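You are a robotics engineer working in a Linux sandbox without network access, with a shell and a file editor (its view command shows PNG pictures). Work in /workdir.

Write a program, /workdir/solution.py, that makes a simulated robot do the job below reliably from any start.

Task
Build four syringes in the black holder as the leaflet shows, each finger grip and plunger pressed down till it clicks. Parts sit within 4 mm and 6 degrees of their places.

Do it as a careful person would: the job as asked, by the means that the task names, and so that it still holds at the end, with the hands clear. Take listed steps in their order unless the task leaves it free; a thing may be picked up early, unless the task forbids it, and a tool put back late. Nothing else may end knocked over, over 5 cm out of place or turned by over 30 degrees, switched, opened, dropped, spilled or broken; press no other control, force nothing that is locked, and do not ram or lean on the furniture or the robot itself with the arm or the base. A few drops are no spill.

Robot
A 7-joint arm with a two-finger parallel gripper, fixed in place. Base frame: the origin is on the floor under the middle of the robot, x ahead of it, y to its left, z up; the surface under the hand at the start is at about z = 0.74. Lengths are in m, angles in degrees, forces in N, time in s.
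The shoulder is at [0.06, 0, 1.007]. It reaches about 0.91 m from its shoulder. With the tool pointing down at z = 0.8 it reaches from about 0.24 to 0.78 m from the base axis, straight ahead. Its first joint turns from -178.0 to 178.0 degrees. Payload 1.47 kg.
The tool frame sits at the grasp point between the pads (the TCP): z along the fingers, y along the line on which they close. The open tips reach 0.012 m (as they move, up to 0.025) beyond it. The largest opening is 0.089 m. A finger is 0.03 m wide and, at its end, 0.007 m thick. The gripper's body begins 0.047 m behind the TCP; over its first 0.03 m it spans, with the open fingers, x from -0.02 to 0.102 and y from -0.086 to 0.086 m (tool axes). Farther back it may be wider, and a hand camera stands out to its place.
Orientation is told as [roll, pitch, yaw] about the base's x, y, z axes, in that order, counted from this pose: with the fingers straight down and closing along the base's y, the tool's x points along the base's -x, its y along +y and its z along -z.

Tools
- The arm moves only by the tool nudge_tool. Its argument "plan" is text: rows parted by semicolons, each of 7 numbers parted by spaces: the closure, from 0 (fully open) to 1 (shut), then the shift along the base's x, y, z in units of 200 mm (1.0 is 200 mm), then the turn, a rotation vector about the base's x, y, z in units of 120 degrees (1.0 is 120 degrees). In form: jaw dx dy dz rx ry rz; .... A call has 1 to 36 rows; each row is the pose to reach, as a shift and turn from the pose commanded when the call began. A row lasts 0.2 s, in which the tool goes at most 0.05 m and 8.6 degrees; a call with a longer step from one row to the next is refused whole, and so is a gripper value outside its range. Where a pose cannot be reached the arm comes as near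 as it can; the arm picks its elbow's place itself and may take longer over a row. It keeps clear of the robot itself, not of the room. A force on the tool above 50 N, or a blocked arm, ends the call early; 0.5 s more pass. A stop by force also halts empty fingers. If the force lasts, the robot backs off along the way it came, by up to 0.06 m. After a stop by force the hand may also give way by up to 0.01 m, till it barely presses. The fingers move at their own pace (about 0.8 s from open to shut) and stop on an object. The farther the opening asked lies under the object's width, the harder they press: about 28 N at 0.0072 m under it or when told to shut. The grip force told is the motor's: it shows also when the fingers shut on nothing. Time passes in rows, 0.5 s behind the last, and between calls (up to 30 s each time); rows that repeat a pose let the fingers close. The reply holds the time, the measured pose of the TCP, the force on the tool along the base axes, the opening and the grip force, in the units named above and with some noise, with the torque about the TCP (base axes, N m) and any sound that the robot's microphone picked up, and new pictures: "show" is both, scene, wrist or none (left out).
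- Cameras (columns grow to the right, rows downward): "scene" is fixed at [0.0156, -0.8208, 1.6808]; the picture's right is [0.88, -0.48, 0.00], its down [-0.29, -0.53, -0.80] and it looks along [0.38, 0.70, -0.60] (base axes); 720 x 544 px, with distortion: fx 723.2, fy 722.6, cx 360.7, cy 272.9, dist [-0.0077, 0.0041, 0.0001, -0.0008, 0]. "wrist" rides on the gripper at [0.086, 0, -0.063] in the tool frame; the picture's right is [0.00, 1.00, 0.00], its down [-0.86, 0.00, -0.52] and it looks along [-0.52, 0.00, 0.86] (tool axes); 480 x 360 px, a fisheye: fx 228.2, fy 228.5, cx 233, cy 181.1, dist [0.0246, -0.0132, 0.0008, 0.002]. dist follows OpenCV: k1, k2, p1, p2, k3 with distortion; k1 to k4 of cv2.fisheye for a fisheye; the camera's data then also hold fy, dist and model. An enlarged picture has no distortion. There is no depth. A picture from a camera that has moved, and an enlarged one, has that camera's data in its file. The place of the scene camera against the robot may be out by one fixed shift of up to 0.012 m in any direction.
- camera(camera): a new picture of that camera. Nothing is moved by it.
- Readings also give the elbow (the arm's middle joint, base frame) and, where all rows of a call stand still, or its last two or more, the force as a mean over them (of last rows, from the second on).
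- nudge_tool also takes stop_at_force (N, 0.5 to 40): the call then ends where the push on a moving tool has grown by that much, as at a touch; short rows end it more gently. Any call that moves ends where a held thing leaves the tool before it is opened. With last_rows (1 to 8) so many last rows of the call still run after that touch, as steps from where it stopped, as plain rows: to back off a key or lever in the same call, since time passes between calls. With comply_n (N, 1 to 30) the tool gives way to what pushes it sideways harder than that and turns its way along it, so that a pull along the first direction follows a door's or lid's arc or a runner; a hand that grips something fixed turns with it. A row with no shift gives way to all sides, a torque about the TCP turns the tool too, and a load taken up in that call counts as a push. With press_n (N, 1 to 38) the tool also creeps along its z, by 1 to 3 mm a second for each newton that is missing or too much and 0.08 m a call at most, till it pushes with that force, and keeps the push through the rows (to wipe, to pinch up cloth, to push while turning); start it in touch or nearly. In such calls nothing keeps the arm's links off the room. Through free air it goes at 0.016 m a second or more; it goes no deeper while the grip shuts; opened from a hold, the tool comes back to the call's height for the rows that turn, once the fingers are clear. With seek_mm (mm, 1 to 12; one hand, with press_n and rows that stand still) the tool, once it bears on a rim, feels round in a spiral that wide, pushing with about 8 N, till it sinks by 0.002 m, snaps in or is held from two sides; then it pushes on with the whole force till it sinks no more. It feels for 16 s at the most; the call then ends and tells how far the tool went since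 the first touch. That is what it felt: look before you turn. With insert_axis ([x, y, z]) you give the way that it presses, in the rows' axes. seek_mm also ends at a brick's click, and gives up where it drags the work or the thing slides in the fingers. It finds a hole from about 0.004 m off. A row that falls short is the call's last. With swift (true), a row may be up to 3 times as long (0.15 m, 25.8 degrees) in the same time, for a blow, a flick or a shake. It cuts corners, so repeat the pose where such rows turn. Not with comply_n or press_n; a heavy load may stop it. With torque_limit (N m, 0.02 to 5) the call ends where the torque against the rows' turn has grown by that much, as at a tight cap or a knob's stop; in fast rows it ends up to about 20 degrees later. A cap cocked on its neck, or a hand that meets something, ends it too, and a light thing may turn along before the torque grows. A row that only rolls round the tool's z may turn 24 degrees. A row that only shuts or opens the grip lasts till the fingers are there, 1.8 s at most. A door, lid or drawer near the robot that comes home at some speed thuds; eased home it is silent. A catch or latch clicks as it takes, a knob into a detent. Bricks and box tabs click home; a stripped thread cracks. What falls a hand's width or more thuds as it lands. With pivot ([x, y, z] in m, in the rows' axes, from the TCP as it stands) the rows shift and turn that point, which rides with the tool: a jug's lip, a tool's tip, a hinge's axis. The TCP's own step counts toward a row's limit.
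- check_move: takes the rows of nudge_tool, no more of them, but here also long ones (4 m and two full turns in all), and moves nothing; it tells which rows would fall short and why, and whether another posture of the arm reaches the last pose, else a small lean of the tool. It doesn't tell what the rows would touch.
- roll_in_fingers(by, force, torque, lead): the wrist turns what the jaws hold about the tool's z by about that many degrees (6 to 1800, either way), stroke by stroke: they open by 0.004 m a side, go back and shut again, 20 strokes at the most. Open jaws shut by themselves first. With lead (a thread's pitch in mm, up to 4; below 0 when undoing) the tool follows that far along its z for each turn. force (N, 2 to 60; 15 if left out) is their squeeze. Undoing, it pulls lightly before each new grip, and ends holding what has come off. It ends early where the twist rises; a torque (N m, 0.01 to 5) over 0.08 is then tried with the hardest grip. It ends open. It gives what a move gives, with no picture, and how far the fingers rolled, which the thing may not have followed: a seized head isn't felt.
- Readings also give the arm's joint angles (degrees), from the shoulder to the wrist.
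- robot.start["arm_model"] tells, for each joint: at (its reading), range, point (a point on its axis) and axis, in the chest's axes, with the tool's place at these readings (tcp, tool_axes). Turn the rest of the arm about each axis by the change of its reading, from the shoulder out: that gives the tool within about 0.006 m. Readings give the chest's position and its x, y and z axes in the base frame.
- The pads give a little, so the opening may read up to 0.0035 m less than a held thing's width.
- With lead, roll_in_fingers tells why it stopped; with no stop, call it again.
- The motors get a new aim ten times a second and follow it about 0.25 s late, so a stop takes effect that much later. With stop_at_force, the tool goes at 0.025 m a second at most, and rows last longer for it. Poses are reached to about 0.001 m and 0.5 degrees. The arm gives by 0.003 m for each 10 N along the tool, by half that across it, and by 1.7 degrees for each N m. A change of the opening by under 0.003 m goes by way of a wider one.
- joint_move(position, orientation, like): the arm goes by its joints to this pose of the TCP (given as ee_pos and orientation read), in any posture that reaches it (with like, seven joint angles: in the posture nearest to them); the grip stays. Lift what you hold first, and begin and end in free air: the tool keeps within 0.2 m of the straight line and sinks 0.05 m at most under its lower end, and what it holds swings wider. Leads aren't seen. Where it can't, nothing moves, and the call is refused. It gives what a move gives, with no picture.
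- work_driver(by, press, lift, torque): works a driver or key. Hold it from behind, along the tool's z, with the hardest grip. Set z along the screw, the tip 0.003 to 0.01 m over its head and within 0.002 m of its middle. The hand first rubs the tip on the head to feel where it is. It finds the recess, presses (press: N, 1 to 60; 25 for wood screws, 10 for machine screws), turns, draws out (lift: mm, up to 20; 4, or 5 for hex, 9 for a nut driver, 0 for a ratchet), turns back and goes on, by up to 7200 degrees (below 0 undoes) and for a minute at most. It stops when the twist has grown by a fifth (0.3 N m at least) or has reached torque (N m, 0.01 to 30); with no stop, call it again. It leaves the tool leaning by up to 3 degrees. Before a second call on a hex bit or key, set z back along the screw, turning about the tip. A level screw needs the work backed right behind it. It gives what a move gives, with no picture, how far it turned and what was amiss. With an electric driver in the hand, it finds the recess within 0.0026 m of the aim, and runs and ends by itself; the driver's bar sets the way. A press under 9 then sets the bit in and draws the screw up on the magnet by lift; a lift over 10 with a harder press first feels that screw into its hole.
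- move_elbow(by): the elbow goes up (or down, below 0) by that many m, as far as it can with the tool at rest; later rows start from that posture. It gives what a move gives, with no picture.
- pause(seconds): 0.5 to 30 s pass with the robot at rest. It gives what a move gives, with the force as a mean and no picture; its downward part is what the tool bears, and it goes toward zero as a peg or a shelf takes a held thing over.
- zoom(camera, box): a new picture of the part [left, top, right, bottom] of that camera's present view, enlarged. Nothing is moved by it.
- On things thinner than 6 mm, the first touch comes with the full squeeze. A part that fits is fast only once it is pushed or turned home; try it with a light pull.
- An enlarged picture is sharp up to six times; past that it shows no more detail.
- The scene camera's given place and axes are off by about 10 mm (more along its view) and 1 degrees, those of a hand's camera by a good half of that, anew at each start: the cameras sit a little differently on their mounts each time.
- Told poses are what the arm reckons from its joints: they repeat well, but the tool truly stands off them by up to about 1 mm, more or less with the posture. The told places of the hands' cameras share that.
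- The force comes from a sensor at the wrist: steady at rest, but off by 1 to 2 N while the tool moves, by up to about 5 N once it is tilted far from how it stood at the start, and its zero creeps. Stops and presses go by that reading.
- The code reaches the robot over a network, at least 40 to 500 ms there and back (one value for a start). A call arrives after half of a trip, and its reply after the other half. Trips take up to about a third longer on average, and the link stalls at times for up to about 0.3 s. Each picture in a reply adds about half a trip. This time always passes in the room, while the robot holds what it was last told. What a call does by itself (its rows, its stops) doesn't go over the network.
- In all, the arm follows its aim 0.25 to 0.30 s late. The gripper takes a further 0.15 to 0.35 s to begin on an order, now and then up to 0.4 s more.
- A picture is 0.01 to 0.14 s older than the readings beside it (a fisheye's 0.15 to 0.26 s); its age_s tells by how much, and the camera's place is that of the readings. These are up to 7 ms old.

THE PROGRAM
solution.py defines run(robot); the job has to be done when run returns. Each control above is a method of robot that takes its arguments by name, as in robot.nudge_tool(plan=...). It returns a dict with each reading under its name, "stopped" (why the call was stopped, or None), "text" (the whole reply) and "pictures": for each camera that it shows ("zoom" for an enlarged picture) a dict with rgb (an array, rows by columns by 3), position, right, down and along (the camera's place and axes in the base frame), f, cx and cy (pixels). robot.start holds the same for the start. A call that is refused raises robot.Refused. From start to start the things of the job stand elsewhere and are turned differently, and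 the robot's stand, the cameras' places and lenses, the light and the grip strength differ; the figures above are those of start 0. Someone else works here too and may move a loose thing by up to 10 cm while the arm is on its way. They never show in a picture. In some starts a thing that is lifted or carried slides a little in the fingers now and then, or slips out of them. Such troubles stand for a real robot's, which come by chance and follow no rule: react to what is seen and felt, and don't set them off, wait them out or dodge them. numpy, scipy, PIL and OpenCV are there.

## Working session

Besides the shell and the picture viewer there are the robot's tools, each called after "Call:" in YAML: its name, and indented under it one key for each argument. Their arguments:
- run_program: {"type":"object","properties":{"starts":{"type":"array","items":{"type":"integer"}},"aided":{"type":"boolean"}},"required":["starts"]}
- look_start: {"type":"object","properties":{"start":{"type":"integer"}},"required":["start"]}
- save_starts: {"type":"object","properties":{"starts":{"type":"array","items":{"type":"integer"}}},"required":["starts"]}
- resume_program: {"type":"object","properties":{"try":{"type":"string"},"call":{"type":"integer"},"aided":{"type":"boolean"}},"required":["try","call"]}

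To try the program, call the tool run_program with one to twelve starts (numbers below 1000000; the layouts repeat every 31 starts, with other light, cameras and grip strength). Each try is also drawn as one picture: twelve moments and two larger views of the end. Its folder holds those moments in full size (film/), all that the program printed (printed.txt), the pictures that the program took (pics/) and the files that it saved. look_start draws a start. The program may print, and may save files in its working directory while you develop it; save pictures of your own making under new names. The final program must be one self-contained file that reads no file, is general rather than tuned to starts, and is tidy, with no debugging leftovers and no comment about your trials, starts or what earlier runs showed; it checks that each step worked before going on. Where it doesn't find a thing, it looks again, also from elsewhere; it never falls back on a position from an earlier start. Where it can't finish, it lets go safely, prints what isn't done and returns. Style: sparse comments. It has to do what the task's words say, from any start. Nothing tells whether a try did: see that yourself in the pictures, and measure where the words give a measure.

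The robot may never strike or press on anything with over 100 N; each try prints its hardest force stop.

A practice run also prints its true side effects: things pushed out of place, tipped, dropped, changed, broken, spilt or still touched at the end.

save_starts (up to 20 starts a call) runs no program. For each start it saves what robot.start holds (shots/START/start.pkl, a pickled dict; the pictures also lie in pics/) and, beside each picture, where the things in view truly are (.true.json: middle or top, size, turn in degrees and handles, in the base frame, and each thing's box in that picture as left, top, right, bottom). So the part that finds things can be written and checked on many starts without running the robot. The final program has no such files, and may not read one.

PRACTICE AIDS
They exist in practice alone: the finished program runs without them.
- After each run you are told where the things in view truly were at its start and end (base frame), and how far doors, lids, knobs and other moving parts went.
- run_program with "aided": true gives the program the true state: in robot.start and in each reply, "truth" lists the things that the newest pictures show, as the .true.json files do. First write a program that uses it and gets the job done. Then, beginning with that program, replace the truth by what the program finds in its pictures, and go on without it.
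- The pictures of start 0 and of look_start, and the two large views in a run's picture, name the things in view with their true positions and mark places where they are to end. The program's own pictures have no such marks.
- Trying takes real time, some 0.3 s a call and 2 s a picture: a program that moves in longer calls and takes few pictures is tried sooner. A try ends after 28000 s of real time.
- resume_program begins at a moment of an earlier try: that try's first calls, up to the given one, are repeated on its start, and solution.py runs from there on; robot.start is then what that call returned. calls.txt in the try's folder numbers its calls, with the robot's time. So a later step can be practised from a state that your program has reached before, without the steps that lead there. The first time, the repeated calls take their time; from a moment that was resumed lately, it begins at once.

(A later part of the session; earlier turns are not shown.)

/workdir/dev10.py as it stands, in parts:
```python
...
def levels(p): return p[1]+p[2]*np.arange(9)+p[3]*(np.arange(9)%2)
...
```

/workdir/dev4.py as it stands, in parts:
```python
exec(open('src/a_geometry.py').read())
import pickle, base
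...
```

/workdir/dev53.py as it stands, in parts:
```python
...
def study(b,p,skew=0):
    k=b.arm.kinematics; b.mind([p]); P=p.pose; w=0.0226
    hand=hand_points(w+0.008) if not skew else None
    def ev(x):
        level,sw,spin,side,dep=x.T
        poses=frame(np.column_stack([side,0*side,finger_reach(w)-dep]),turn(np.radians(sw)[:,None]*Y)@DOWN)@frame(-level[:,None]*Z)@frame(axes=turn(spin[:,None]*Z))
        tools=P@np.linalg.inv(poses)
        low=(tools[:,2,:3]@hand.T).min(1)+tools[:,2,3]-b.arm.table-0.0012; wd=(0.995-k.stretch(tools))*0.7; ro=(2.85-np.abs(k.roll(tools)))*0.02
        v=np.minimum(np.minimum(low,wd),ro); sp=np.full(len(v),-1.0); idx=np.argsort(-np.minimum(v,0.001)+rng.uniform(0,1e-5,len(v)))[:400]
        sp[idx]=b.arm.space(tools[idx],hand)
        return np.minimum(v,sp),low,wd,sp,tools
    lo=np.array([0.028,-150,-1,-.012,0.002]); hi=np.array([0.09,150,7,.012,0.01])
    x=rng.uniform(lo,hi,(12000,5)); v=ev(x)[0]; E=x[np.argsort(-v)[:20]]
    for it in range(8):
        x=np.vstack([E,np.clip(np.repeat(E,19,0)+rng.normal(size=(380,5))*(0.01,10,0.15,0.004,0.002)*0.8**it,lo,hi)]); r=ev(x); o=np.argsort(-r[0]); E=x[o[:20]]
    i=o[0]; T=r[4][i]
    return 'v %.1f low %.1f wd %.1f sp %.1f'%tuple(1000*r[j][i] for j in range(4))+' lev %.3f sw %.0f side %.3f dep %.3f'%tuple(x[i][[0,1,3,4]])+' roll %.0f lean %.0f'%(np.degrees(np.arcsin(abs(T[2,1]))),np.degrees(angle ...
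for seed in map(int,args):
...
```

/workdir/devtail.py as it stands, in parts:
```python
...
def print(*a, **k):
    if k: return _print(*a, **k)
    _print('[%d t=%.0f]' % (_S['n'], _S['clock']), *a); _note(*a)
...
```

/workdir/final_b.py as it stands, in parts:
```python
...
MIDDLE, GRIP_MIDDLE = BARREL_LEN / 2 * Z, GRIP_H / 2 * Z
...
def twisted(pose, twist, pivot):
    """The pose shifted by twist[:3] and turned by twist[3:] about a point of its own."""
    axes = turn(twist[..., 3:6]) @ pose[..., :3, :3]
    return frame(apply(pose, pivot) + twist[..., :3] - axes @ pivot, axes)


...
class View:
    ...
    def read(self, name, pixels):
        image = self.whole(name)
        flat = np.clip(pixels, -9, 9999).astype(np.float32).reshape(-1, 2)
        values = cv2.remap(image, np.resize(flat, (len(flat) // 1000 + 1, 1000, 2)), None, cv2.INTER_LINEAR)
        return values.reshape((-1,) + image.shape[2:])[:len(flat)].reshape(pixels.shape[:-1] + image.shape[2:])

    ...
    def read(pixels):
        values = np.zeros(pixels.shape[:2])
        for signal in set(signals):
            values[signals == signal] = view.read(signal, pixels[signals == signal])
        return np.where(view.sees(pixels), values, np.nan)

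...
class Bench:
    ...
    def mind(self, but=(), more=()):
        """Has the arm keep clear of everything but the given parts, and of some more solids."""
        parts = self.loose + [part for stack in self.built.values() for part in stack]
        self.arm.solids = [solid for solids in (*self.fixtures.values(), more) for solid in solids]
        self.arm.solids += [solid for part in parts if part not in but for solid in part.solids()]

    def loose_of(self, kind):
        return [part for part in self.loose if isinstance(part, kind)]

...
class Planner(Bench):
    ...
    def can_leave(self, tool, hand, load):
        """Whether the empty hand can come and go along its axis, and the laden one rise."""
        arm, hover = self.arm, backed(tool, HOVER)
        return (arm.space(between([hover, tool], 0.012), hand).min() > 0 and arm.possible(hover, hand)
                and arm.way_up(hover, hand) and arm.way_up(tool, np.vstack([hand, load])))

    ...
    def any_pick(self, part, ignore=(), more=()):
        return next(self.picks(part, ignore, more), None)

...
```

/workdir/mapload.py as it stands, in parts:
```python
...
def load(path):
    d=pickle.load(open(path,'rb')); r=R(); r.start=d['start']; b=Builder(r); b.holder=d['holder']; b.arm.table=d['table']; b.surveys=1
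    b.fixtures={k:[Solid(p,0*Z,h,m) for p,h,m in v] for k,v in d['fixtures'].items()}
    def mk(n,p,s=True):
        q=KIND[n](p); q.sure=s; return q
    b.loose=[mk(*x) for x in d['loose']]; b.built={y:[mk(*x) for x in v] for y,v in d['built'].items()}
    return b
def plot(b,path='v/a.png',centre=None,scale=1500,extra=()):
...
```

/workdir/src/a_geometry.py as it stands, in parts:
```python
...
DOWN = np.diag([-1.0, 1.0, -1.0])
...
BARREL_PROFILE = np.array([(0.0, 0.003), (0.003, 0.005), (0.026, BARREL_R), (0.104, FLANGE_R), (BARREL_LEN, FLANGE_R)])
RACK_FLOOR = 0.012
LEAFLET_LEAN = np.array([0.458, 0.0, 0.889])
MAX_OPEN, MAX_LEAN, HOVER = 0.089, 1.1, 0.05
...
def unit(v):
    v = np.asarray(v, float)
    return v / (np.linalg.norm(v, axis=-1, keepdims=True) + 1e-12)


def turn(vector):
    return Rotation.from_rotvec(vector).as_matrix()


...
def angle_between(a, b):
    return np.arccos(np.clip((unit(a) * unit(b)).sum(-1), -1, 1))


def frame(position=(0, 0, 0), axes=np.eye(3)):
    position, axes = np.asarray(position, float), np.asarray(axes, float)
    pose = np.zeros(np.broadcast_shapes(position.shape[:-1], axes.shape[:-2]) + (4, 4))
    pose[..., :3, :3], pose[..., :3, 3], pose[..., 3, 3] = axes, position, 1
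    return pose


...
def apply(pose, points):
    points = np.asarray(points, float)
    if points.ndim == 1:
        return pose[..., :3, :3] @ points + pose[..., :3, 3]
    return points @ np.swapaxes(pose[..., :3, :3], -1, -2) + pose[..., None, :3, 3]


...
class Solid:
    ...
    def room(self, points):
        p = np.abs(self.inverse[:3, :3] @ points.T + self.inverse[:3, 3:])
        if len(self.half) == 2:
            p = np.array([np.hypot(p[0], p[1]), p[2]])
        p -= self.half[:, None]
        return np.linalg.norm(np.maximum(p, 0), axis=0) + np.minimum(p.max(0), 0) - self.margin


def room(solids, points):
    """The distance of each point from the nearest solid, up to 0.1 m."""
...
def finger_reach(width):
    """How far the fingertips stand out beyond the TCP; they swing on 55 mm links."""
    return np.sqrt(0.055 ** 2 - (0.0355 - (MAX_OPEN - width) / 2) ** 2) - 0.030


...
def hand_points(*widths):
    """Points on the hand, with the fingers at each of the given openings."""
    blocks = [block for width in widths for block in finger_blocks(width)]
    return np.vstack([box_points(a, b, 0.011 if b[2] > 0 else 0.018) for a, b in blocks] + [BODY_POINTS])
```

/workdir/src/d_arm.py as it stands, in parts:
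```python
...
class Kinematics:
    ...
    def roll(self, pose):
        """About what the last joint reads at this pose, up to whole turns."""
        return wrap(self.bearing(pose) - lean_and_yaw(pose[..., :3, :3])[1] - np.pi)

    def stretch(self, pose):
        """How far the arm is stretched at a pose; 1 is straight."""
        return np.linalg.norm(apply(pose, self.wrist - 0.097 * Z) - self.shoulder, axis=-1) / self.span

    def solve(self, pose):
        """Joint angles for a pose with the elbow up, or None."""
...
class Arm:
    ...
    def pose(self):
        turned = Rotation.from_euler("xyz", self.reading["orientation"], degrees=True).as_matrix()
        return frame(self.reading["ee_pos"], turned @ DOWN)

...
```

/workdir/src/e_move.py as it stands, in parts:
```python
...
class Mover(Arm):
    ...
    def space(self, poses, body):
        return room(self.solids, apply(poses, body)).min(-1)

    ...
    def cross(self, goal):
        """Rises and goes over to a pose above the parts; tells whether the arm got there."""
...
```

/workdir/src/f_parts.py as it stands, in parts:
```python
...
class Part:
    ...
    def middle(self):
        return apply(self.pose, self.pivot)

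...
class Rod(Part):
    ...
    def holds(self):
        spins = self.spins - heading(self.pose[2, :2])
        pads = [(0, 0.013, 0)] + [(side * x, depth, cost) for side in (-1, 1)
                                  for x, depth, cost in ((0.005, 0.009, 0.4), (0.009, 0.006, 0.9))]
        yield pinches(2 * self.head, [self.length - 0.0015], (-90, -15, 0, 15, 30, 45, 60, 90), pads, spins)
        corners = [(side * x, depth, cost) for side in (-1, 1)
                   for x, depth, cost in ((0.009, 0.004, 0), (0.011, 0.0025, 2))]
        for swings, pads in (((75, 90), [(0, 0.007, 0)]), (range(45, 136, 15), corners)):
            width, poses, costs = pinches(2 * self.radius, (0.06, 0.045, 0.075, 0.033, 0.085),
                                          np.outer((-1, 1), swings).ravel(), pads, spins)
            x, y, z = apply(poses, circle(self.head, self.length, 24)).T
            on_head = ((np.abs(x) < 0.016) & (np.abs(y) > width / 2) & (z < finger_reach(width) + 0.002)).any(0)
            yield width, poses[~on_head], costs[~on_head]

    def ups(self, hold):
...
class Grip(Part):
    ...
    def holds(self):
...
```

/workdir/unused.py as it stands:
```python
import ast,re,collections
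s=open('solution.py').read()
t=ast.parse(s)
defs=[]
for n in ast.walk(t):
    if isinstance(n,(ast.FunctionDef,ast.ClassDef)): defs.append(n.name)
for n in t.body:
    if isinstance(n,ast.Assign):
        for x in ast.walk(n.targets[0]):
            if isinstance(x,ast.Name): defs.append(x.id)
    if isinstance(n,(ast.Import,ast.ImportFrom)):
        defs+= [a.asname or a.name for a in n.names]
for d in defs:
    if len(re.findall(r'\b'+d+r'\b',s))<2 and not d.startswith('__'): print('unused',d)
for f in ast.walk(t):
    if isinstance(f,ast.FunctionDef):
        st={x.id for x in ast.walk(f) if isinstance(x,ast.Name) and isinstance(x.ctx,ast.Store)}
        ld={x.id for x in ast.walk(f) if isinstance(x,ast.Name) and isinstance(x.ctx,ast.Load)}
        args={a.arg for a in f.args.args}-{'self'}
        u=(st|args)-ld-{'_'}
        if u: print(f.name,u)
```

```bash
cd /workdir && cp -r src src_v3 && python3 - <<'E'
p='src/f_parts.py'; s=open(p).read()
old='''            yield width, poses[~on_head], costs[~on_head]
'''
new=old+'''        tips = frame((finger_reach(HEAD_H) + self.radius + 0.001) * Z, turn(np.outer((-1, 1), np.pi / 2 * X)))
        turns = frame((HEAD_H / 2 - self.length) * Z, turn(np.outer(np.radians(np.arange(0, 360, 3)), Z)))
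        yield HEAD_H, np.concatenate(tips[:, None] @ turns), np.zeros(2 * len(turns))
'''
assert old in s
s=s.replace(old,new).replace("[self.length - 0.0015], (-90","[self.length - HEAD_H / 2], (-90")
open(p,'w').write(s)
p='src/a_geometry.py'; s=open(p).read()
s=s.replace("RACK_FLOOR = 0.012\n","HEAD_H, RACK_FLOOR = 0.003, 0.012\n")
open(p,'w').write(s)
E
cat > dev61.py <<'E'
__name__='x'
exec(open('/workdir/dev52.py').read())
b=load('maps/m21.pkl'); k=b.arm.kinematics
print([(p.middle.round(3), round(p.pose[2,2],2)) for p in b.loose_of(Barrel)], b.fixtures.keys())
p=max(b.loose_of(Barrel),key=lambda p:p.middle[0] if abs(p.middle[1]+0.27)<0.02 else 0)
u=unit((p.middle-k.shoulder)*(1,1,0)); print(p.middle, p.pose[:3,2], np.degrees(angle_between(u,p.pose[:3,2])), 'flange', apply(p.pose,0.107*Z), np.linalg.norm((apply(p.pose,0.107*Z)-k.shoulder)[:2]))
w,poses,costs=list(p.holds())[-1]; tools=p.pose@np.linalg.inv(poses); hand=hand_points(w,w+0.01); b.mind([p])
for t,h in zip(tools,poses):
    lean=np.degrees(angle_between(t[:3,2],-Z))
    if lean<65 and t[:3,2]@u>0.3 and abs(k.roll(t))<2.85:
        print('lean %.0f stretch %.3f roll %.0f low %.3f space %.3f'%(lean,k.stretch(t),np.degrees(k.roll(t)),apply(t,hand)[:,2].min()-b.arm.table,b.arm.space(t,hand)), {n:round(room(s,apply(t,hand)).min(),3) for n,s in b.fixtures.items() if n in('stand','leaflet','cases')}, k.solve(t) is not None, bool(k.solve(t) is not None and b.can_leave(t,hand,apply(h,p.hull))))
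print(b.any_pick(p))
E
python3 dev61.py
```

```text
[(array([ 0.601, -0.401,  0.752]), np.float64(0.05)), (array([ 0.45 , -0.45 ,  0.759]), np.float64(-0.01)), (array([ 0.689, -0.196,  0.793]), np.float64(1.0)), (array([ 0.888, -0.271,  0.752]), np.float64(0.05))] dict_keys(['walls', 'leaflet', 'holder', 'stand', 'cases', 'rack'])
[ 0.88835452 -0.27094636  0.75230224] [ 0.14762604 -0.9878999   0.04754308] 63.41950383678322 flange [ 0.89625251 -0.32379901  0.75484579] 0.8967606156278175
lean 64 stretch 0.965 roll -32 low 0.005 space -0.054 {'leaflet': np.float64(-0.054), 'stand': np.float64(-0.005), 'cases': np.float64(0.026)} True False
lean 61 stretch 0.969 roll -32 low 0.006 space -0.053 {'leaflet': np.float64(-0.053), 'stand': np.float64(-0.003), 'cases': np.float64(0.025)} False False
lean 58 stretch 0.973 roll -32 low 0.007 space -0.052 {'leaflet': np.float64(-0.052), 'stand': np.float64(-0.001), 'cases': np.float64(0.024)} False False
lean 55 stretch 0.979 roll -32 low 0.008 space -0.051 {'leaflet': np.float64(-0.051), 'stand': np.float64(0.006), 'cases': np.float64(0.023)} False False
lean 52 stretch 0.986 roll -32 low 0.009 space -0.050 {'leaflet': np.float64(-0.05), 'stand': np.float64(0.011), 'cases': np.float64(0.022)} False False
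lean 49 stretch 0.994 roll -32 low 0.010 space -0.049 {'leaflet': np.float64(-0.049), 'stand': np.float64(0.016), 'cases': np.float64(0.021)} False False
lean 46 stretch 1.004 roll -32 low 0.011 space -0.047 {'leaflet': np.float64(-0.047), 'stand': np.float64(0.022), 'cases': np.float64(0.02)} False False
lean 43 stretch 1.014 roll -31 low 0.012 space -0.046 {'leaflet': np.float64(-0.046), 'stand': np.float64(0.026), 'cases': np.float64(0.019)} False False
lean 40 stretch 1.025 roll -31 low 0.013 space -0.044 {'leaflet': np.float64(-0.044), 'stand': np.float64(0.03), 'cases': np.float64(0.018)} False False
lean 37 stretch 1.037 roll -31 low 0.014 space -0.042 {'leaflet': np.float64(-0.042), 'stand': np.float64(0.034), 'cases': np.float64(0.018)} False False
lean 34 stretch 1.050 roll -31 low 0.015 space -0.040 {'leaflet': np.float64(-0.04), 'stand': np.float64(0.038), 'cases': np.float64(0.017)} False False
lean 31 stretch 1.064 roll -31 low 0.016 space -0.041 {'leaflet': np.float64(-0.041), 'stand': np.float64(0.043), 'cases': np.float64(0.016)} False False
lean 28 stretch 1.079 roll -31 low 0.017 space -0.041 {'leaflet': np.float64(-0.041), 'stand': np.float64(0.046), 'cases': np.float64(0.015)} False False
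lean 25 stretch 1.094 roll -31 low 0.018 space -0.039 {'leaflet': np.float64(-0.039), 'stand': np.float64(0.048), 'cases': np.float64(0.014)} False False
lean 22 stretch 1.110 roll -30 low 0.019 space -0.037 {'leaflet': np.float64(-0.037), 'stand': np.float64(0.051), 'cases': np.float64(0.013)} False False
lean 19 stretch 1.126 roll -30 low 0.020 space -0.038 {'leaflet': np.float64(-0.038), 'stand': np.float64(0.053), 'cases': np.float64(0.012)} False False
lean 64 stretch 0.965 roll 148 low -0.050 space -0.054 {'leaflet': np.float64(-0.054), 'stand': np.float64(-0.005), 'cases': np.float64(0.026)} True False
lean 61 stretch 0.969 roll 148 low -0.043 space -0.053 {'leaflet': np.float64(-0.053), 'stand': np.float64(-0.003), 'cases': np.float64(0.025)} False False
lean 58 stretch 0.973 roll 148 low -0.037 space -0.052 {'leaflet': np.float64(-0.052), 'stand': np.float64(-0.001), 'cases': np.float64(0.024)} False False
lean 55 stretch 0.979 roll 148 low -0.030 space -0.051 {'leaflet': np.float64(-0.051), 'stand': np.float64(0.007), 'cases': np.float64(0.023)} False False
lean 52 stretch 0.986 roll 148 low -0.023 space -0.050 {'leaflet': np.float64(-0.05), 'stand': np.float64(0.009), 'cases': np.float64(0.022)} False False
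lean 49 stretch 0.994 roll 148 low -0.017 space -0.049 {'leaflet': np.float64(-0.049), 'stand': np.float64(0.012), 'cases': np.float64(0.021)} False False
lean 46 stretch 1.004 roll 148 low -0.010 space -0.047 {'leaflet': np.float64(-0.047), 'stand': np.float64(0.017), 'cases': np.float64(0.02)} False False
lean 43 stretch 1.014 roll 149 low -0.003 space -0.046 {'leaflet': np.float64(-0.046), 'stand': np.float64(0.02), 'cases': np.float64(0.019)} False False
lean 40 stretch 1.025 roll 149 low 0.004 space -0.044 {'leaflet': np.float64(-0.044), 'stand': np.float64(0.021), 'cases': np.float64(0.018)} False False
lean 37 stretch 1.037 roll 149 low 0.011 space -0.042 {'leaflet': np.float64(-0.042), 'stand': np.float64(0.021), 'cases': np.float64(0.018)} False False
lean 34 stretch 1.050 roll 149 low 0.015 space -0.040 {'leaflet': np.float64(-0.04), 'stand': np.float64(0.023), 'cases': np.float64(0.017)} False False
lean 31 stretch 1.064 roll 149 low 0.016 space -0.041 {'leaflet': np.float64(-0.041), 'stand': np.float64(0.028), 'cases': np.float64(0.016)} False False
lean 28 stretch 1.079 roll 149 low 0.017 space -0.041 {'leaflet': np.float64(-0.041), 'stand': np.float64(0.031), 'cases': np.float64(0.015)} False False
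lean 25 stretch 1.094 roll 149 low 0.018 space -0.039 {'leaflet': np.float64(-0.039), 'stand': np.float64(0.034), 'cases': np.float64(0.014)} False False
lean 22 stretch 1.109 roll 150 low 0.019 space -0.037 {'leaflet': np.float64(-0.037), 'stand': np.float64(0.037), 'cases': np.float64(0.013)} False False
lean 19 stretch 1.126 roll 150 low 0.020 space -0.038 {'leaflet': np.float64(-0.038), 'stand': np.float64(0.04), 'cases': np.float64(0.012)} False False
None
```

```bash
cd /workdir && cp src_v3/f_parts.py src_v3/a_geometry.py src/ && cat > dev62.py <<'E'
__name__='x'
exec(open('/workdir/dev52.py').read())
b=load('maps/m21.pkl'); k=b.arm.kinematics
p=max(b.loose_of(Barrel),key=lambda p:p.middle[0])
rng=np.random.default_rng(0)
def study(b,p,w,levels,gap,nostand=False):
    k=b.arm.kinematics; fx=dict(b.fixtures)
    if nostand: b.fixtures.pop('stand')
    b.mind([p]); b.fixtures=fx; P=p.pose
    hand=hand_points(w+gap)
    def ev(x):
        level,sw,spin,side,dep=x.T
        poses=frame(np.column_stack([side,0*side,finger_reach(w)-dep]),turn(np.radians(sw)[:,None]*Y)@DOWN)@frame(-level[:,None]*Z)@frame(axes=turn(spin[:,None]*Z))
        tools=P@np.linalg.inv(poses)
        low=(tools[:,2,:3]@hand.T).min(1)+tools[:,2,3]-b.arm.table-0.0012; wd=(0.995-k.stretch(tools))*0.7; ro=(2.85-np.abs(k.roll(tools)))*0.02
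        v=np.minimum(np.minimum(low,wd),ro); sp=np.full(len(v),-1.0); idx=np.argsort(-np.minimum(v,0.001)+rng.uniform(0,1e-5,len(v)))[:400]
        sp[idx]=b.arm.space(tools[idx],hand)
        return np.minimum(v,sp),low,wd,sp,tools
    lo=np.array([levels[0],-170,-1,-.012,0.002]); hi=np.array([levels[1],170,7,.012,0.01])
    x=rng.uniform(lo,hi,(30000,5)); v=ev(x)[0]; E=x[np.argsort(-v)[:20]]
    for it in range(12):
        x=np.vstack([E,np.clip(np.repeat(E,19,0)+rng.normal(size=(380,5))*(0.005,10,0.15,0.004,0.002)*0.8**it,lo,hi)]); r=ev(x); o=np.argsort(-r[0]); E=x[o[:20]]
    i=o[0]; T=r[4][i]
    return 'v %.1f low %.1f wd %.1f sp %.1f'%tuple(1000*r[j][i] for j in range(4))+' lev %.3f sw %.0f side %.3f dep %.3f'%tuple(x[i][[0,1,3,4]])+' roll %.0f lean %.0f'%(np.degrees(np.arcsin(abs(T[2,1]))),np.degrees(angle_between(T[:3,2],-Z))), T[:3,2].round(2), k.solve(T) is not None, round(float(k.stretch(T)),3)
for ns in (False,True):
  for gap in (0.01,0.005):
    print('cap',ns,gap,*study(b,p,0.010,(0.004,0.010),gap,ns))
    print('body',ns,gap,*study(b,p,0.0226,(0.028,0.06),gap,ns))
E
python3 dev62.py
```

```text
cap False 0.01 v -9.1 low -5.4 wd -9.0 sp -9.1 lev 0.010 sw 81 side 0.012 dep 0.002 roll 40 lean 40 [ 0.61  0.21 -0.76] False 1.008
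body False 0.01 v -4.5 low -2.6 wd -2.9 sp -4.5 lev 0.054 sw -117 side -0.012 dep 0.002 roll 28 lean 40 [ 0.48 -0.43 -0.76] False 0.999
cap False 0.005 v -9.2 low -3.7 wd -8.9 sp -9.2 lev 0.010 sw 82 side 0.012 dep 0.002 roll 40 lean 40 [ 0.61  0.2  -0.76] False 1.008
body False 0.005 v -5.8 low -3.9 wd -5.5 sp -5.8 lev 0.043 sw 85 side -0.012 dep 0.002 roll 39 lean 39 [ 0.61  0.14 -0.78] False 1.003
cap True 0.01 v -1.3 low -1.3 wd -1.2 sp 26.6 lev 0.010 sw -116 side -0.012 dep 0.002 roll 24 lean 37 [ 0.43 -0.41 -0.8 ] False 0.997
body True 0.01 v -2.6 low -2.6 wd -2.5 sp 15.5 lev 0.059 sw 121 side 0.012 dep 0.002 roll 28 lean 43 [ 0.48 -0.48 -0.74] False 0.999
cap True 0.005 v -0.3 low -0.3 wd -0.3 sp 11.0 lev 0.010 sw -109 side -0.012 dep 0.002 roll 26 lean 33 [ 0.46 -0.3  -0.83] False 0.995
body True 0.005 v -1.7 low -1.7 wd -1.6 sp 14.1 lev 0.060 sw 120 side 0.012 dep 0.002 roll 28 lean 42 [ 0.49 -0.47 -0.74] False 0.997
```

```bash
cd /workdir && cat > dev63.py <<'E'
__name__='x'
exec(open('/workdir/dev52.py').read())
b=load('maps/m21.pkl'); k=b.arm.kinematics
p=max(b.loose_of(Barrel),key=lambda p:p.middle[0]); b.loose=[p]
P=p.pose.copy(); n=unit(np.cross(P[:3,2],Z)); n*=-np.sign(n[0])
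print(np.linalg.inv(b.fixtures['stand'][0].inverse).round(3))
for yaw in (0,-10,10,-20,20):
  out=[]
  for d in (0,0.005,0.01,0.015,0.02,0.03,0.04,0.05,0.06):
    p.pose=twisted(P,np.array([*(d*n),0,0,np.radians(yaw)]),MIDDLE); b.mind([p])
    h=b.any_pick(p); b.mind([p])
    out.append('%.0f:%s(%.0f)'%(d*1000,'-' if h is None else 'w%.0f'%(h.width*1000),1000*room(b.arm.solids,p.points).min()))
  print(yaw,' '.join(out))
p.pose=P
plot(b,centre=(0.8,-0.3),scale=1600)
E
python3 dev63.py
```

```text
[[-0.631 -0.776 -0.     0.773]
 [ 0.776 -0.631  0.    -0.229]
 [ 0.     0.     1.     0.744]
 [ 0.     0.     0.     1.   ]]
0 0:-(13) 5:-(9) 10:-(5) 15:-(1) 20:-(-3) 30:-(-11) 40:-(-19) 50:-(-27) 60:-(-23)
-10 0:-(8) 5:-(4) 10:-(-0) 15:-(-4) 20:-(-8) 30:-(-16) 40:-(-24) 50:-(-22) 60:-(-23)
10 0:-(12) 5:-(15) 10:-(12) 15:-(8) 20:-(4) 30:-(-4) 40:-(-12) 50:-(-20) 60:-(-28)
-20 0:-(4) 5:-(0) 10:-(-4) 15:-(-8) 20:-(-12) 30:-(-20) 40:-(-21) 50:-(-23) 60:-(-27)
20 0:-(12) 5:-(13) 10:-(10) 15:-(8) 20:-(5) 30:-(0) 40:-(-5) 50:-(-13) 60:-(-21)Traceback (most recent call last):
  File "/workdir/dev63.py", line 15, in <module>
    plot(b,centre=(0.8,-0.3),scale=1600)
    ~~~~^^^^^^^^^^^^^^^^^^^^^^^^^^^^^^^^
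  File "<string>", line 14, in plot
NameError: name 'grid' is not defined. Did you mean: 'Grip'?
```

View /workdir/v/a.png

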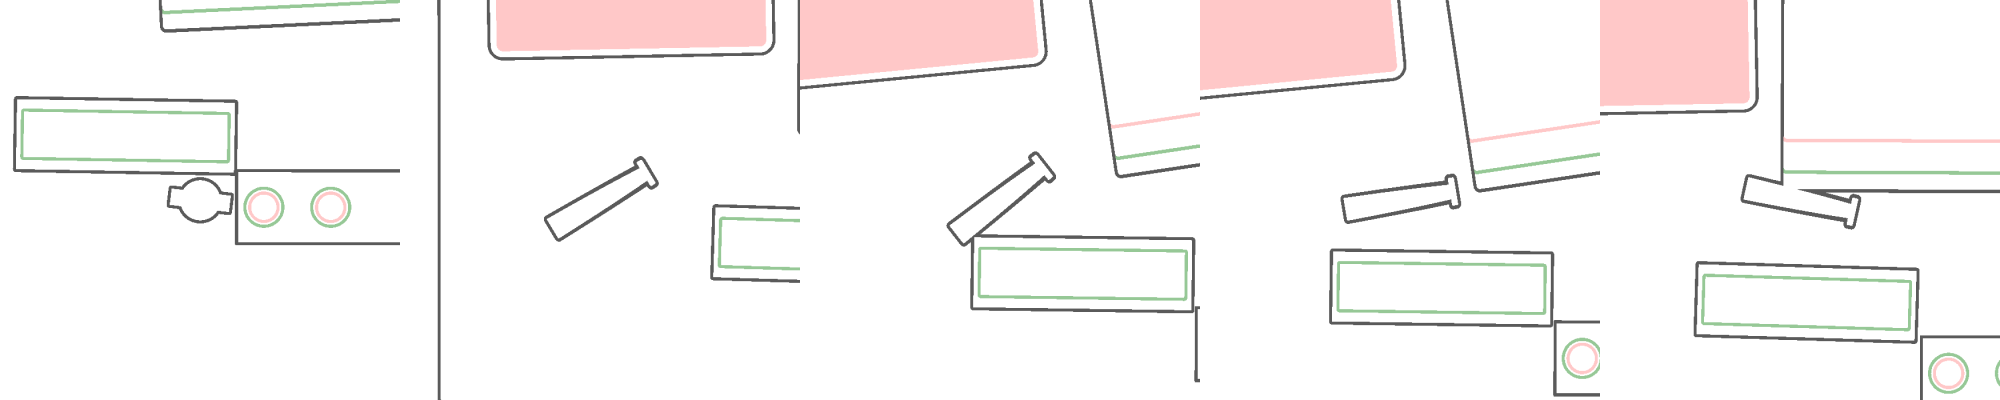

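```bash
cd /workdir && diff -r src src_v3 && echo same && cat src/*.py > solution.py && wc solution.py && awk 'length > 120 {print FILENAME": "FNR": "length}' solution.py; python3 unused.py; python3 -c "import ast;ast.parse(open('solution.py').read());print('ok')"; cp solution.py final_c.py; grep -n "open(\|pickle\|truth\|imwrite\|\.save(" solution.py; grep -n "print(" solution.py
```

```text
diff -r src/b_view.py src_v3/b_view.py
141,142c141
<         coarse = cv2.remap(tile.rgb, pixels, None, cv2.INTER_LINEAR)
<         gain = np.median((whole.rgb[inside] + 1.0) / (coarse[inside] + 1.0), 0)
---
>         gain = np.median((whole.rgb[inside] + 1.0) / (cv2.remap(tile.rgb, pixels, None, cv2.INTER_LINEAR)[inside] + 1.0), 0)
306c305
<         shifts = grid(ticks, ticks)
---
>         shifts = np.stack(np.meshgrid(ticks, ticks), -1).reshape(-1, 2)
diff -r src/c_find.py src_v3/c_find.py
31,32c31
<     socket = round_contrast(views, "dark", ((PLATE, 0.011, 0.027, (-80, -40, 0, 40, 80)),
<                                             (0.036, 0.011, 0.027, (-90, 90)),
---
>     socket = round_contrast(views, "dark", ((PLATE, 0.011, 0.027, (-80, -40, 0, 40, 80)), (0.036, 0.011, 0.027, (-90, 90)),
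85,86c84
<     wings = np.outer((-0.025, -0.022, -0.018, 0.018, 0.022, 0.025), X) + GRIP_MIDDLE
<     core = np.vstack([circle(0.015, 0.0075, 10), wings])
---
>     core = np.vstack([circle(0.015, 0.0075, 10), np.outer((-0.025, -0.022, -0.018, 0.018, 0.022, 0.025), X) + GRIP_MIDDLE])
137,138c135
<         rims = arcs(poses, view.eye, BARREL_LEN - 0.001, radius, np.arange(0, 360, 12))
<         return drawn(view, "edges", rims).mean((1, 2))
---
>         return drawn(view, "edges", arcs(poses, view.eye, BARREL_LEN - 0.001, radius, np.arange(0, 360, 12))).mean((1, 2))
241,242c238
<     stem = np.outer(np.linspace(0.03, 0.11, 9), X) + 0.002 * Z
<     lying = flat_seeds(spots(views, "blue", 0.5, table + 0.011, 12000), stem)
---
>     lying = flat_seeds(spots(views, "blue", 0.5, table + 0.011, 12000), np.outer(np.linspace(0.03, 0.11, 9), X) + 0.002 * Z)
diff -r src/d_arm.py src_v3/d_arm.py
23c23
<         self.span = np.linalg.norm(np.diff(self.points[[1, 3, 5]], axis=0), axis=1).sum() + 0.07
---
>         self.span = np.linalg.norm(self.points[3] - self.shoulder) + np.linalg.norm(self.points[5] - self.points[3]) + 0.07
26,27c26,27
<         chain = [frame()]
<         for link in frame(self.points, turn(self.axes * (joints - self.rest)[:, None])) @ frame(-self.points):
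---
>         links, chain = frame(self.points, turn(self.axes * (joints - self.rest)[:, None])) @ frame(-self.points), [frame()]
>         for link in links:
64,74d63
<     def eased(self, joints, places):
<         """Tool poses at the places, turned so that the arm keeps its posture and comes off its limits."""
<         poses, (low, high) = [], self.limits.T
<         for place in places:
<             tool, points, axes = self.forward(joints)
<             slopes = np.cross(axes, tool[:3, 3] - points).T
<             ease = np.clip(np.clip(joints, low + 0.6, high - 0.6) - joints, -0.06, 0.06)
<             joints = joints + ease + np.linalg.pinv(slopes) @ (place - tool[:3, 3] - slopes @ ease)
<             poses.append(frame(place, self.forward(joints)[0][:3, :3]))
<         return poses
< 
121,122c110,111
<             short = any(np.linalg.norm(twist_between(self.pose, rows[-1]).reshape(2, 3), axis=1) > (0.004, 0.06))
<             if self.reading["stopped"] or (short and np.linalg.norm(self.reading["wrist_force"]) < 3):
---
>             off = np.linalg.norm(self.pose[:3, 3] - rows[-1, :3, 3])
>             if self.reading["stopped"] or (off > 0.004 and np.linalg.norm(self.reading["wrist_force"]) < 3):
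diff -r src/e_move.py src_v3/e_move.py
72,81d71
<     def draw_out(self):
<         """Slides the load out sideways if it reaches in under something."""
<         shifts = np.vstack([circle(length, 0, 12) for length in (0.015, 0.03, 0.045)])
<         ways = shifted(self.aim, np.linspace(0, 1, 6)[:, None, None] * shifts)
<         load, hand = self.space(ways, self.load), self.space(ways, hand_points(self.width))
<         free = (load.min(0) > load[0] - 0.001) & (load[-1] > 0.002) & (hand.min(0) > 0)
<         if load[0, 0] < -0.002 and free.any():
<             costs = 1.2 * np.linalg.norm(shifts, axis=1) - load[-1]
<             self.go([ways[-1, free][costs[free].argmin()]], step=0.005, stop_at_force=8)
< 
109,119d98
<     def work_free(self, goal):
<         """Gets the hand from a joint's limit up to a place, however it has to turn."""
<         body, start = self.body(), self.aim[:3, 3]
<         least = min(0.004, self.space(self.aim, body)) - 0.001
<         for share in (0, 0.3, 1):
<             corners = [frame(start), frame(start + (goal - start) * (share, share, 1)), frame(goal)]
<             poses = self.kinematics.eased(self.joints, between(corners, 0.02)[1:, :3, 3])
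<             if self.space(np.array(poses), body).min() > least:
<                 self.follow(poses, stop_at_force=15)
<                 return
< 
125,126c104
<         if not self.cross(home):
<             self.work_free(home[:3, 3])
---
>         self.cross(home)
diff -r src/g_bench.py src_v3/g_bench.py
21c21
<         self.sockets, self.built = list(SOCKETS), {y: [] for y in SOCKETS}
---
>         self.built = {y: [] for y in SOCKETS}
37c37
<         return sum(len(self.built[y]) <= KINDS.index(kind) for y in self.sockets)
---
>         return sum(len(stack) <= KINDS.index(kind) for stack in self.built.values())
64,65c64
<             pose = viewpoint(points.mean(0), azimuth, np.radians(slant), height, np.radians(tilt))
<             pose = arm.raised(pose, arm.body())
---
>             pose = arm.raised(viewpoint(points.mean(0), azimuth, np.radians(slant), height, np.radians(tilt)), arm.body())
98,99c97,98
<             feet = [(*part.middle[:2], self.arm.table) for part in self.loose_of(kind)[:4] if part.pose[2, 2] > 0.98]
<             self.fixtures["rack"] = [Solid(frame(foot), 0.0155 * Z, (0.043, 0.0155), 0.002) for foot in feet]
---
>             self.fixtures["rack"] = [Solid(frame((*part.middle[:2], self.arm.table)), 0.0155 * Z, (0.043, 0.0155), 0.002)
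>                                      for part in self.loose_of(kind)[:4] if part.pose[2, 2] > 0.98]
124,125c123,124
<         region = apply(self.holder, grid(np.arange(-0.2 - 0.15 * wide, 0.26 + 0.1 * wide, 0.03),
<                                          np.arange(-0.2 - 0.3 * wide, 0.54 + 0.1 * wide, 0.03), (0, 0.1)))
---
>         region = apply(self.holder, list(itertools.product(np.arange(-0.2 - 0.15 * wide, 0.26 + 0.1 * wide, 0.03),
>                                                            np.arange(-0.2 - 0.3 * wide, 0.54 + 0.1 * wide, 0.03), (0, 0.1))))
155,156c154,155
<         eyes, ends = apply(tools, LENS), part.points[::8, None]
<         sights = ends + np.linspace(0.15, 0.7, 8)[:, None] * (eyes[:, None, None] - ends)
---
>         eyes = apply(tools, LENS)
>         sights = part.points[::8, None] + np.linspace(0.15, 0.7, 8)[:, None] * (eyes[:, None, None] - part.points[::8, None])
212c211
<         region = spot.middle + grid(*[np.linspace(-0.13, 0.13, 9)] * 2, (0, 0.1))
---
>         region = spot.middle + np.array(list(itertools.product(*[np.linspace(-0.13, 0.13, 9)] * 2, (0, 0.1))))
diff -r src/h_plan.py src_v3/h_plan.py
7,8c7
<         return [y for y, stack in self.built.items()
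<                 if y in self.sockets and len(stack) == KINDS.index(kind) and (not stack or stack[-1].sure)]
---
>         return [y for y, stack in self.built.items() if len(stack) == KINDS.index(kind) and (not stack or stack[-1].sure)]
26d24
<         laden = np.vstack([hand, apply(hold.pose, part.hull)])
40c38,39
<                 if arm.possible(backed(tools[i], HOVER), hand) and arm.way_up(self.perch(part, hold, seats[i]), laden):
---
>                 if (arm.possible(backed(tools[i], HOVER), hand)
>                         and arm.way_up(self.perch(part, hold, seats[i]), np.vstack([hand, apply(hold.pose, part.hull)]))):
69,73c68,69
<     def any_pick(self, part, ignore=(), more=()):
<         return next(self.picks(part, ignore, more), None)
< 
<     def cramped(self, part):
<         """Whether barrels in all the sockets would leave too little room to take a part."""
---
>     def cramped(self, grip):
>         """Whether barrels in all the sockets would leave too little room to take a grip."""
75,90c71
<         return self.any_pick(part, self.loose_of(Barrel), barrels) is None
< 
<     def blockers(self, part):
<         """The loose parts round a part, nearest first, if it could be taken without them."""
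<         others = sorted((other for other in self.loose if 0 < part.gap(other) < 0.16), key=part.gap)
<         return others if others and self.any_pick(part, others) else []
< 
<     def choose(self, parts):
<         """One of the parts, or else one that is in their way, with a hold for it; or None."""
<         blockers = (other for part in parts for other in self.blockers(part))
<         for plan, group in ((self.plan_pick, parts), (self.any_pick, parts), (self.any_pick, blockers)):
<             for part in group:
<                 hold = plan(part)
<                 if hold is not None:
<                     return part, hold
<         return None
---
>         return next(self.picks(grip, self.loose_of(Barrel), barrels), None) is None
96c77
<         spots = apply(self.holder, grid(np.arange(-0.28, 0.13, 0.03), np.arange(-0.4, 0.5, 0.03), [0.01]))
---
>         spots = apply(self.holder, list(itertools.product(np.arange(-0.28, 0.13, 0.03), np.arange(-0.4, 0.5, 0.03), [0.01])))
99,100c80
<         costs = 30 * np.maximum(0.08 - clear, 0) + 8 * np.abs(reach - part.spot)
<         costs += np.linalg.norm(spots - part.middle, axis=1)
---
>         costs = 30 * np.maximum(0.08 - clear, 0) + 8 * np.abs(reach - part.spot) + np.linalg.norm(spots - part.middle, axis=1)
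diff -r src/i_job.py src_v3/i_job.py
47,48c47
<         seen = part.fit([self.arm.close_up(before, 0.012)], self.arm.table)
<         if not seen or np.abs(part.points - before).max() > 0.006:
---
>         if not part.fit([self.arm.close_up(before, 0.012)], self.arm.table) or np.abs(part.points - before).max() > 0.006:
79,80d77
<         if isinstance(part, Rod) and abs(part.pose[2, 2]) < 0.5:
<             self.arm.draw_out()
92c89
<         view = arm.close_up(np.vstack([part.points, *also]), 0.012 if also else 0.025)
---
>         view = arm.close_up(np.vstack([part.points, *also]), 0.012)
157,158c154
<         below = [apply(goal, circle(0.025, part.entry + z, 8)) for z in (0, -0.02) if self.built[socket]]
<         off = self.mouth(socket, self.measure(below))
---
>         off = self.mouth(socket, self.measure([apply(goal, circle(0.025, part.entry + z, 8)) for z in (0, -0.02)]))
196,197c192
<             seats = [self.seat_of(kind, socket, spin) for spin in kind.spins]
<             goal = max(seats, key=lambda seat: seat[:3, 0] @ part.pose[:3, 0])
---
>             goal = max((self.seat_of(kind, socket, spin) for spin in kind.spins), key=lambda s: s[:3, 0] @ part.pose[:3, 0])
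227a223,233
>     def clear_holder(self):
>         """Moves away a grip that barrels in the holder would hem in; tells whether it did."""
>         for grip in self.loose_of(Grip):
>             if len(grip.failed) < 2 and self.cramped(grip) and next(self.picks(grip), None):
>                 if grip.sure:
>                     self.pick(grip, next(self.picks(grip)))
>                 else:
>                     self.inspect(grip)
>                 return True
>         return False
> 
229d234
<         """Picks up a part of a kind, but first whatever barrels in the holder would hem in."""
230a236,237
>         if kind is Barrel and self.clear_holder():
>             return
232,235c239
<         early = parts + self.loose_of(Grip) if kind is Barrel else []
<         early = [part for part in early if len(part.failed) < 2 and self.cramped(part)]
<         choice = self.choose(early) or self.choose(parts)
<         if choice is None:
---
>         for plan in (self.plan_pick, lambda part: next(self.picks(part), None)):
237,242c241,246
<                 part.sure = False
<             raise Trouble(f"no {kind.name} can be reached")
<         if choice[0].sure:
<             self.pick(*choice)
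<         else:
<             self.inspect(choice[0])
---
>                 hold = plan(part)
>                 if hold is not None:
>                     return self.pick(part, hold)
>         for part in parts:
>             part.sure = False
>         raise Trouble(f"no {kind.name} can be reached")
255,256c259,260
<         for socket in self.sockets:
<             if self.built[socket] and not self.built[socket][-1].sure:
---
>         for socket, stack in self.built.items():
>             if stack and not stack[-1].sure:
267,268c271,272
<         for socket in self.sockets:
<             self.built[socket][-1].sure = False
---
>         for stack in self.built.values():
>             stack[-1].sure = False
288,289c292
<         """Works step by step; after many setbacks it leaves the least advanced syringe and goes on with the rest."""
<         setbacks = collections.Counter()
---
>         setbacks = 0
292c295
<             if step is None or not self.sockets:
---
>             if step is None or setbacks > MAX_SETBACKS:
294,297c297
<             stage = sum(map(self.missing, KINDS))
<             setbacks[stage] += not self.attempt(step)
<             if setbacks[stage] > MAX_SETBACKS:
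<                 self.sockets.remove(min(self.sockets, key=lambda y: len(self.built[y])))
---
>             setbacks += not self.attempt(step)
305,306c305
<         gaps = collections.Counter(kind.name for stack in self.built.values() for kind in KINDS[len(stack):])
<         faults = [f"{count} x {name} not fitted" for name, count in gaps.items()]
---
>         faults = [f"{self.missing(kind)} x {kind.name} not fitted" for kind in KINDS if self.missing(kind)]
Only in src_v3: src
unused map_open
unused map_grey
unused map_orange
unused map_brown
unused map_blue
unused map_dark
unused map_pale
unused map_edges
unused map_lines
unused map_wide_lines
_fit {'guesses'}
orient {'views'}
find {'views'}
fit_seated {'table'}
find {'sharp'}
ups {'hold'}
find {'sharp'}
ok
252:    def map_open(self):
1983:import pickle as _pickle, time as _time, resource as _resource, traceback as _tb
1984:_S = dict(n=0, v=0, truth=[], clock=0, q=[])
1985:_calls = open('calls.log', 'w', buffering=1); _views = open('views.pkl', 'wb')
1999:            if 'truth' in r: _S['truth'] = r['truth']
2014:        _pickle.dump(dict(call=_S['n'], picture=picture, tool=view.tool, width=view.width, mount=self.mount.copy(), truth=_S['truth']), _views); _views.flush()
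2021:    T = [t for t in _S['truth'] if t['name'] == _NAMES[name]]
2036:    _pickle.dump(dict(fit=self.name, views=[getattr(v, 'index', -1) for v in views], pose=self.pose, ok=r, table=table), _views)
2042:_wrap(Builder, 'calibrate', lambda r, s: (_pickle.dump(dict(holder=s.holder, mount=s.arm.mount.copy()), _views), 'holder %s %.1f mount %s' % (s.holder[:3, 3].round(4), np.degrees(heading(s.holder[:3, 0])), (s.arm.mount * 1000).round(1)))[1])
1947:            print(f"Setback: {trouble}.")
1973:        print("Not done: " + "; ".join(faults) + "." if faults else "All four syringes are built.")
1986:def _note(*a): print('## [%d t=%.0f]' % (_S['n'], _S['clock']), *a, file=_calls)
1988:def print(*a, **k):
1989:    if k: return _print(*a, **k)
1990:    _print('[%d t=%.0f]' % (_S['n'], _S['clock']), *a); _note(*a)
1998:                print('REFUSED', name, e); raise
2001:            print(_S['n'], name, kw['plan'].count(';') + 1 if 'plan' in kw else '', {k: v for k, v in kw.items() if k != 'plan'},
2004:            if (st and 'as much as was asked' not in st and 'it sank' not in st) or r.get('heard') not in (None, 'snap'): print(name, st[:120], '| heard', r.get('heard'))
2006:                if 'out of reach' in line: print(name, line[45:170], r.get('joint angles'))
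2061:    except Exception: print('CRASH', _tb.format_exc()[-1500:])
2062:    print('real', round(_time.time() - t), 'cpu', round(_time.process_time()), 'pics', _S['v'], 'MB', _resource.getrusage(0).ru_maxrss // 1000)
2070:    print('before', arm.pose[:3, 3].round(3), np.degrees(arm.joints).round())
2076:        print(r, z, roll, ok, np.degrees(arm.joints).round())
```

```bash
cd /workdir && wc -l src/*.py && grep -n "#" solution.py | head -150
```

```text
  171 src/a_geometry.py
  346 src/b_view.py
  246 src/c_find.py
  195 src/d_arm.py
  140 src/e_move.py
  224 src/f_parts.py
  219 src/g_bench.py
  113 src/h_plan.py
  314 src/i_job.py
 1968 total
15:# Sizes in metres. A barrel's or plunger's frame sits at its tip, z along it;
16:# a grip's in the middle of its underside, x along its wings; the holder's on the table.
37:# ---------------------------------------------------------------- geometry
177:# ---------------------------------------------------------------- pictures
330:# ---------------------------------------------------------------- searching by score
416:# ---------------------------------------------------------------- fitting outlines
523:# ---------------------------------------------------------------- finding things
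769:# ---------------------------------------------------------------- the arm
964:# ---------------------------------------------------------------- getting about
1104:# ---------------------------------------------------------------- the parts
1336:# ---------------------------------------------------------------- knowing the bench
1338:# The last joint's angle, the pair of sockets, the slant, height and tilt of each look at the holder.
1341:# The camera's place and direction in the holder's frame, and whether a sharp picture is taken there.
1555:# ---------------------------------------------------------------- choosing holds and places
1668:# ---------------------------------------------------------------- building
1982:# ---- dev logging
1986:def _note(*a): print('## [%d t=%.0f]' % (_S['n'], _S['clock']), *a, file=_calls)
```

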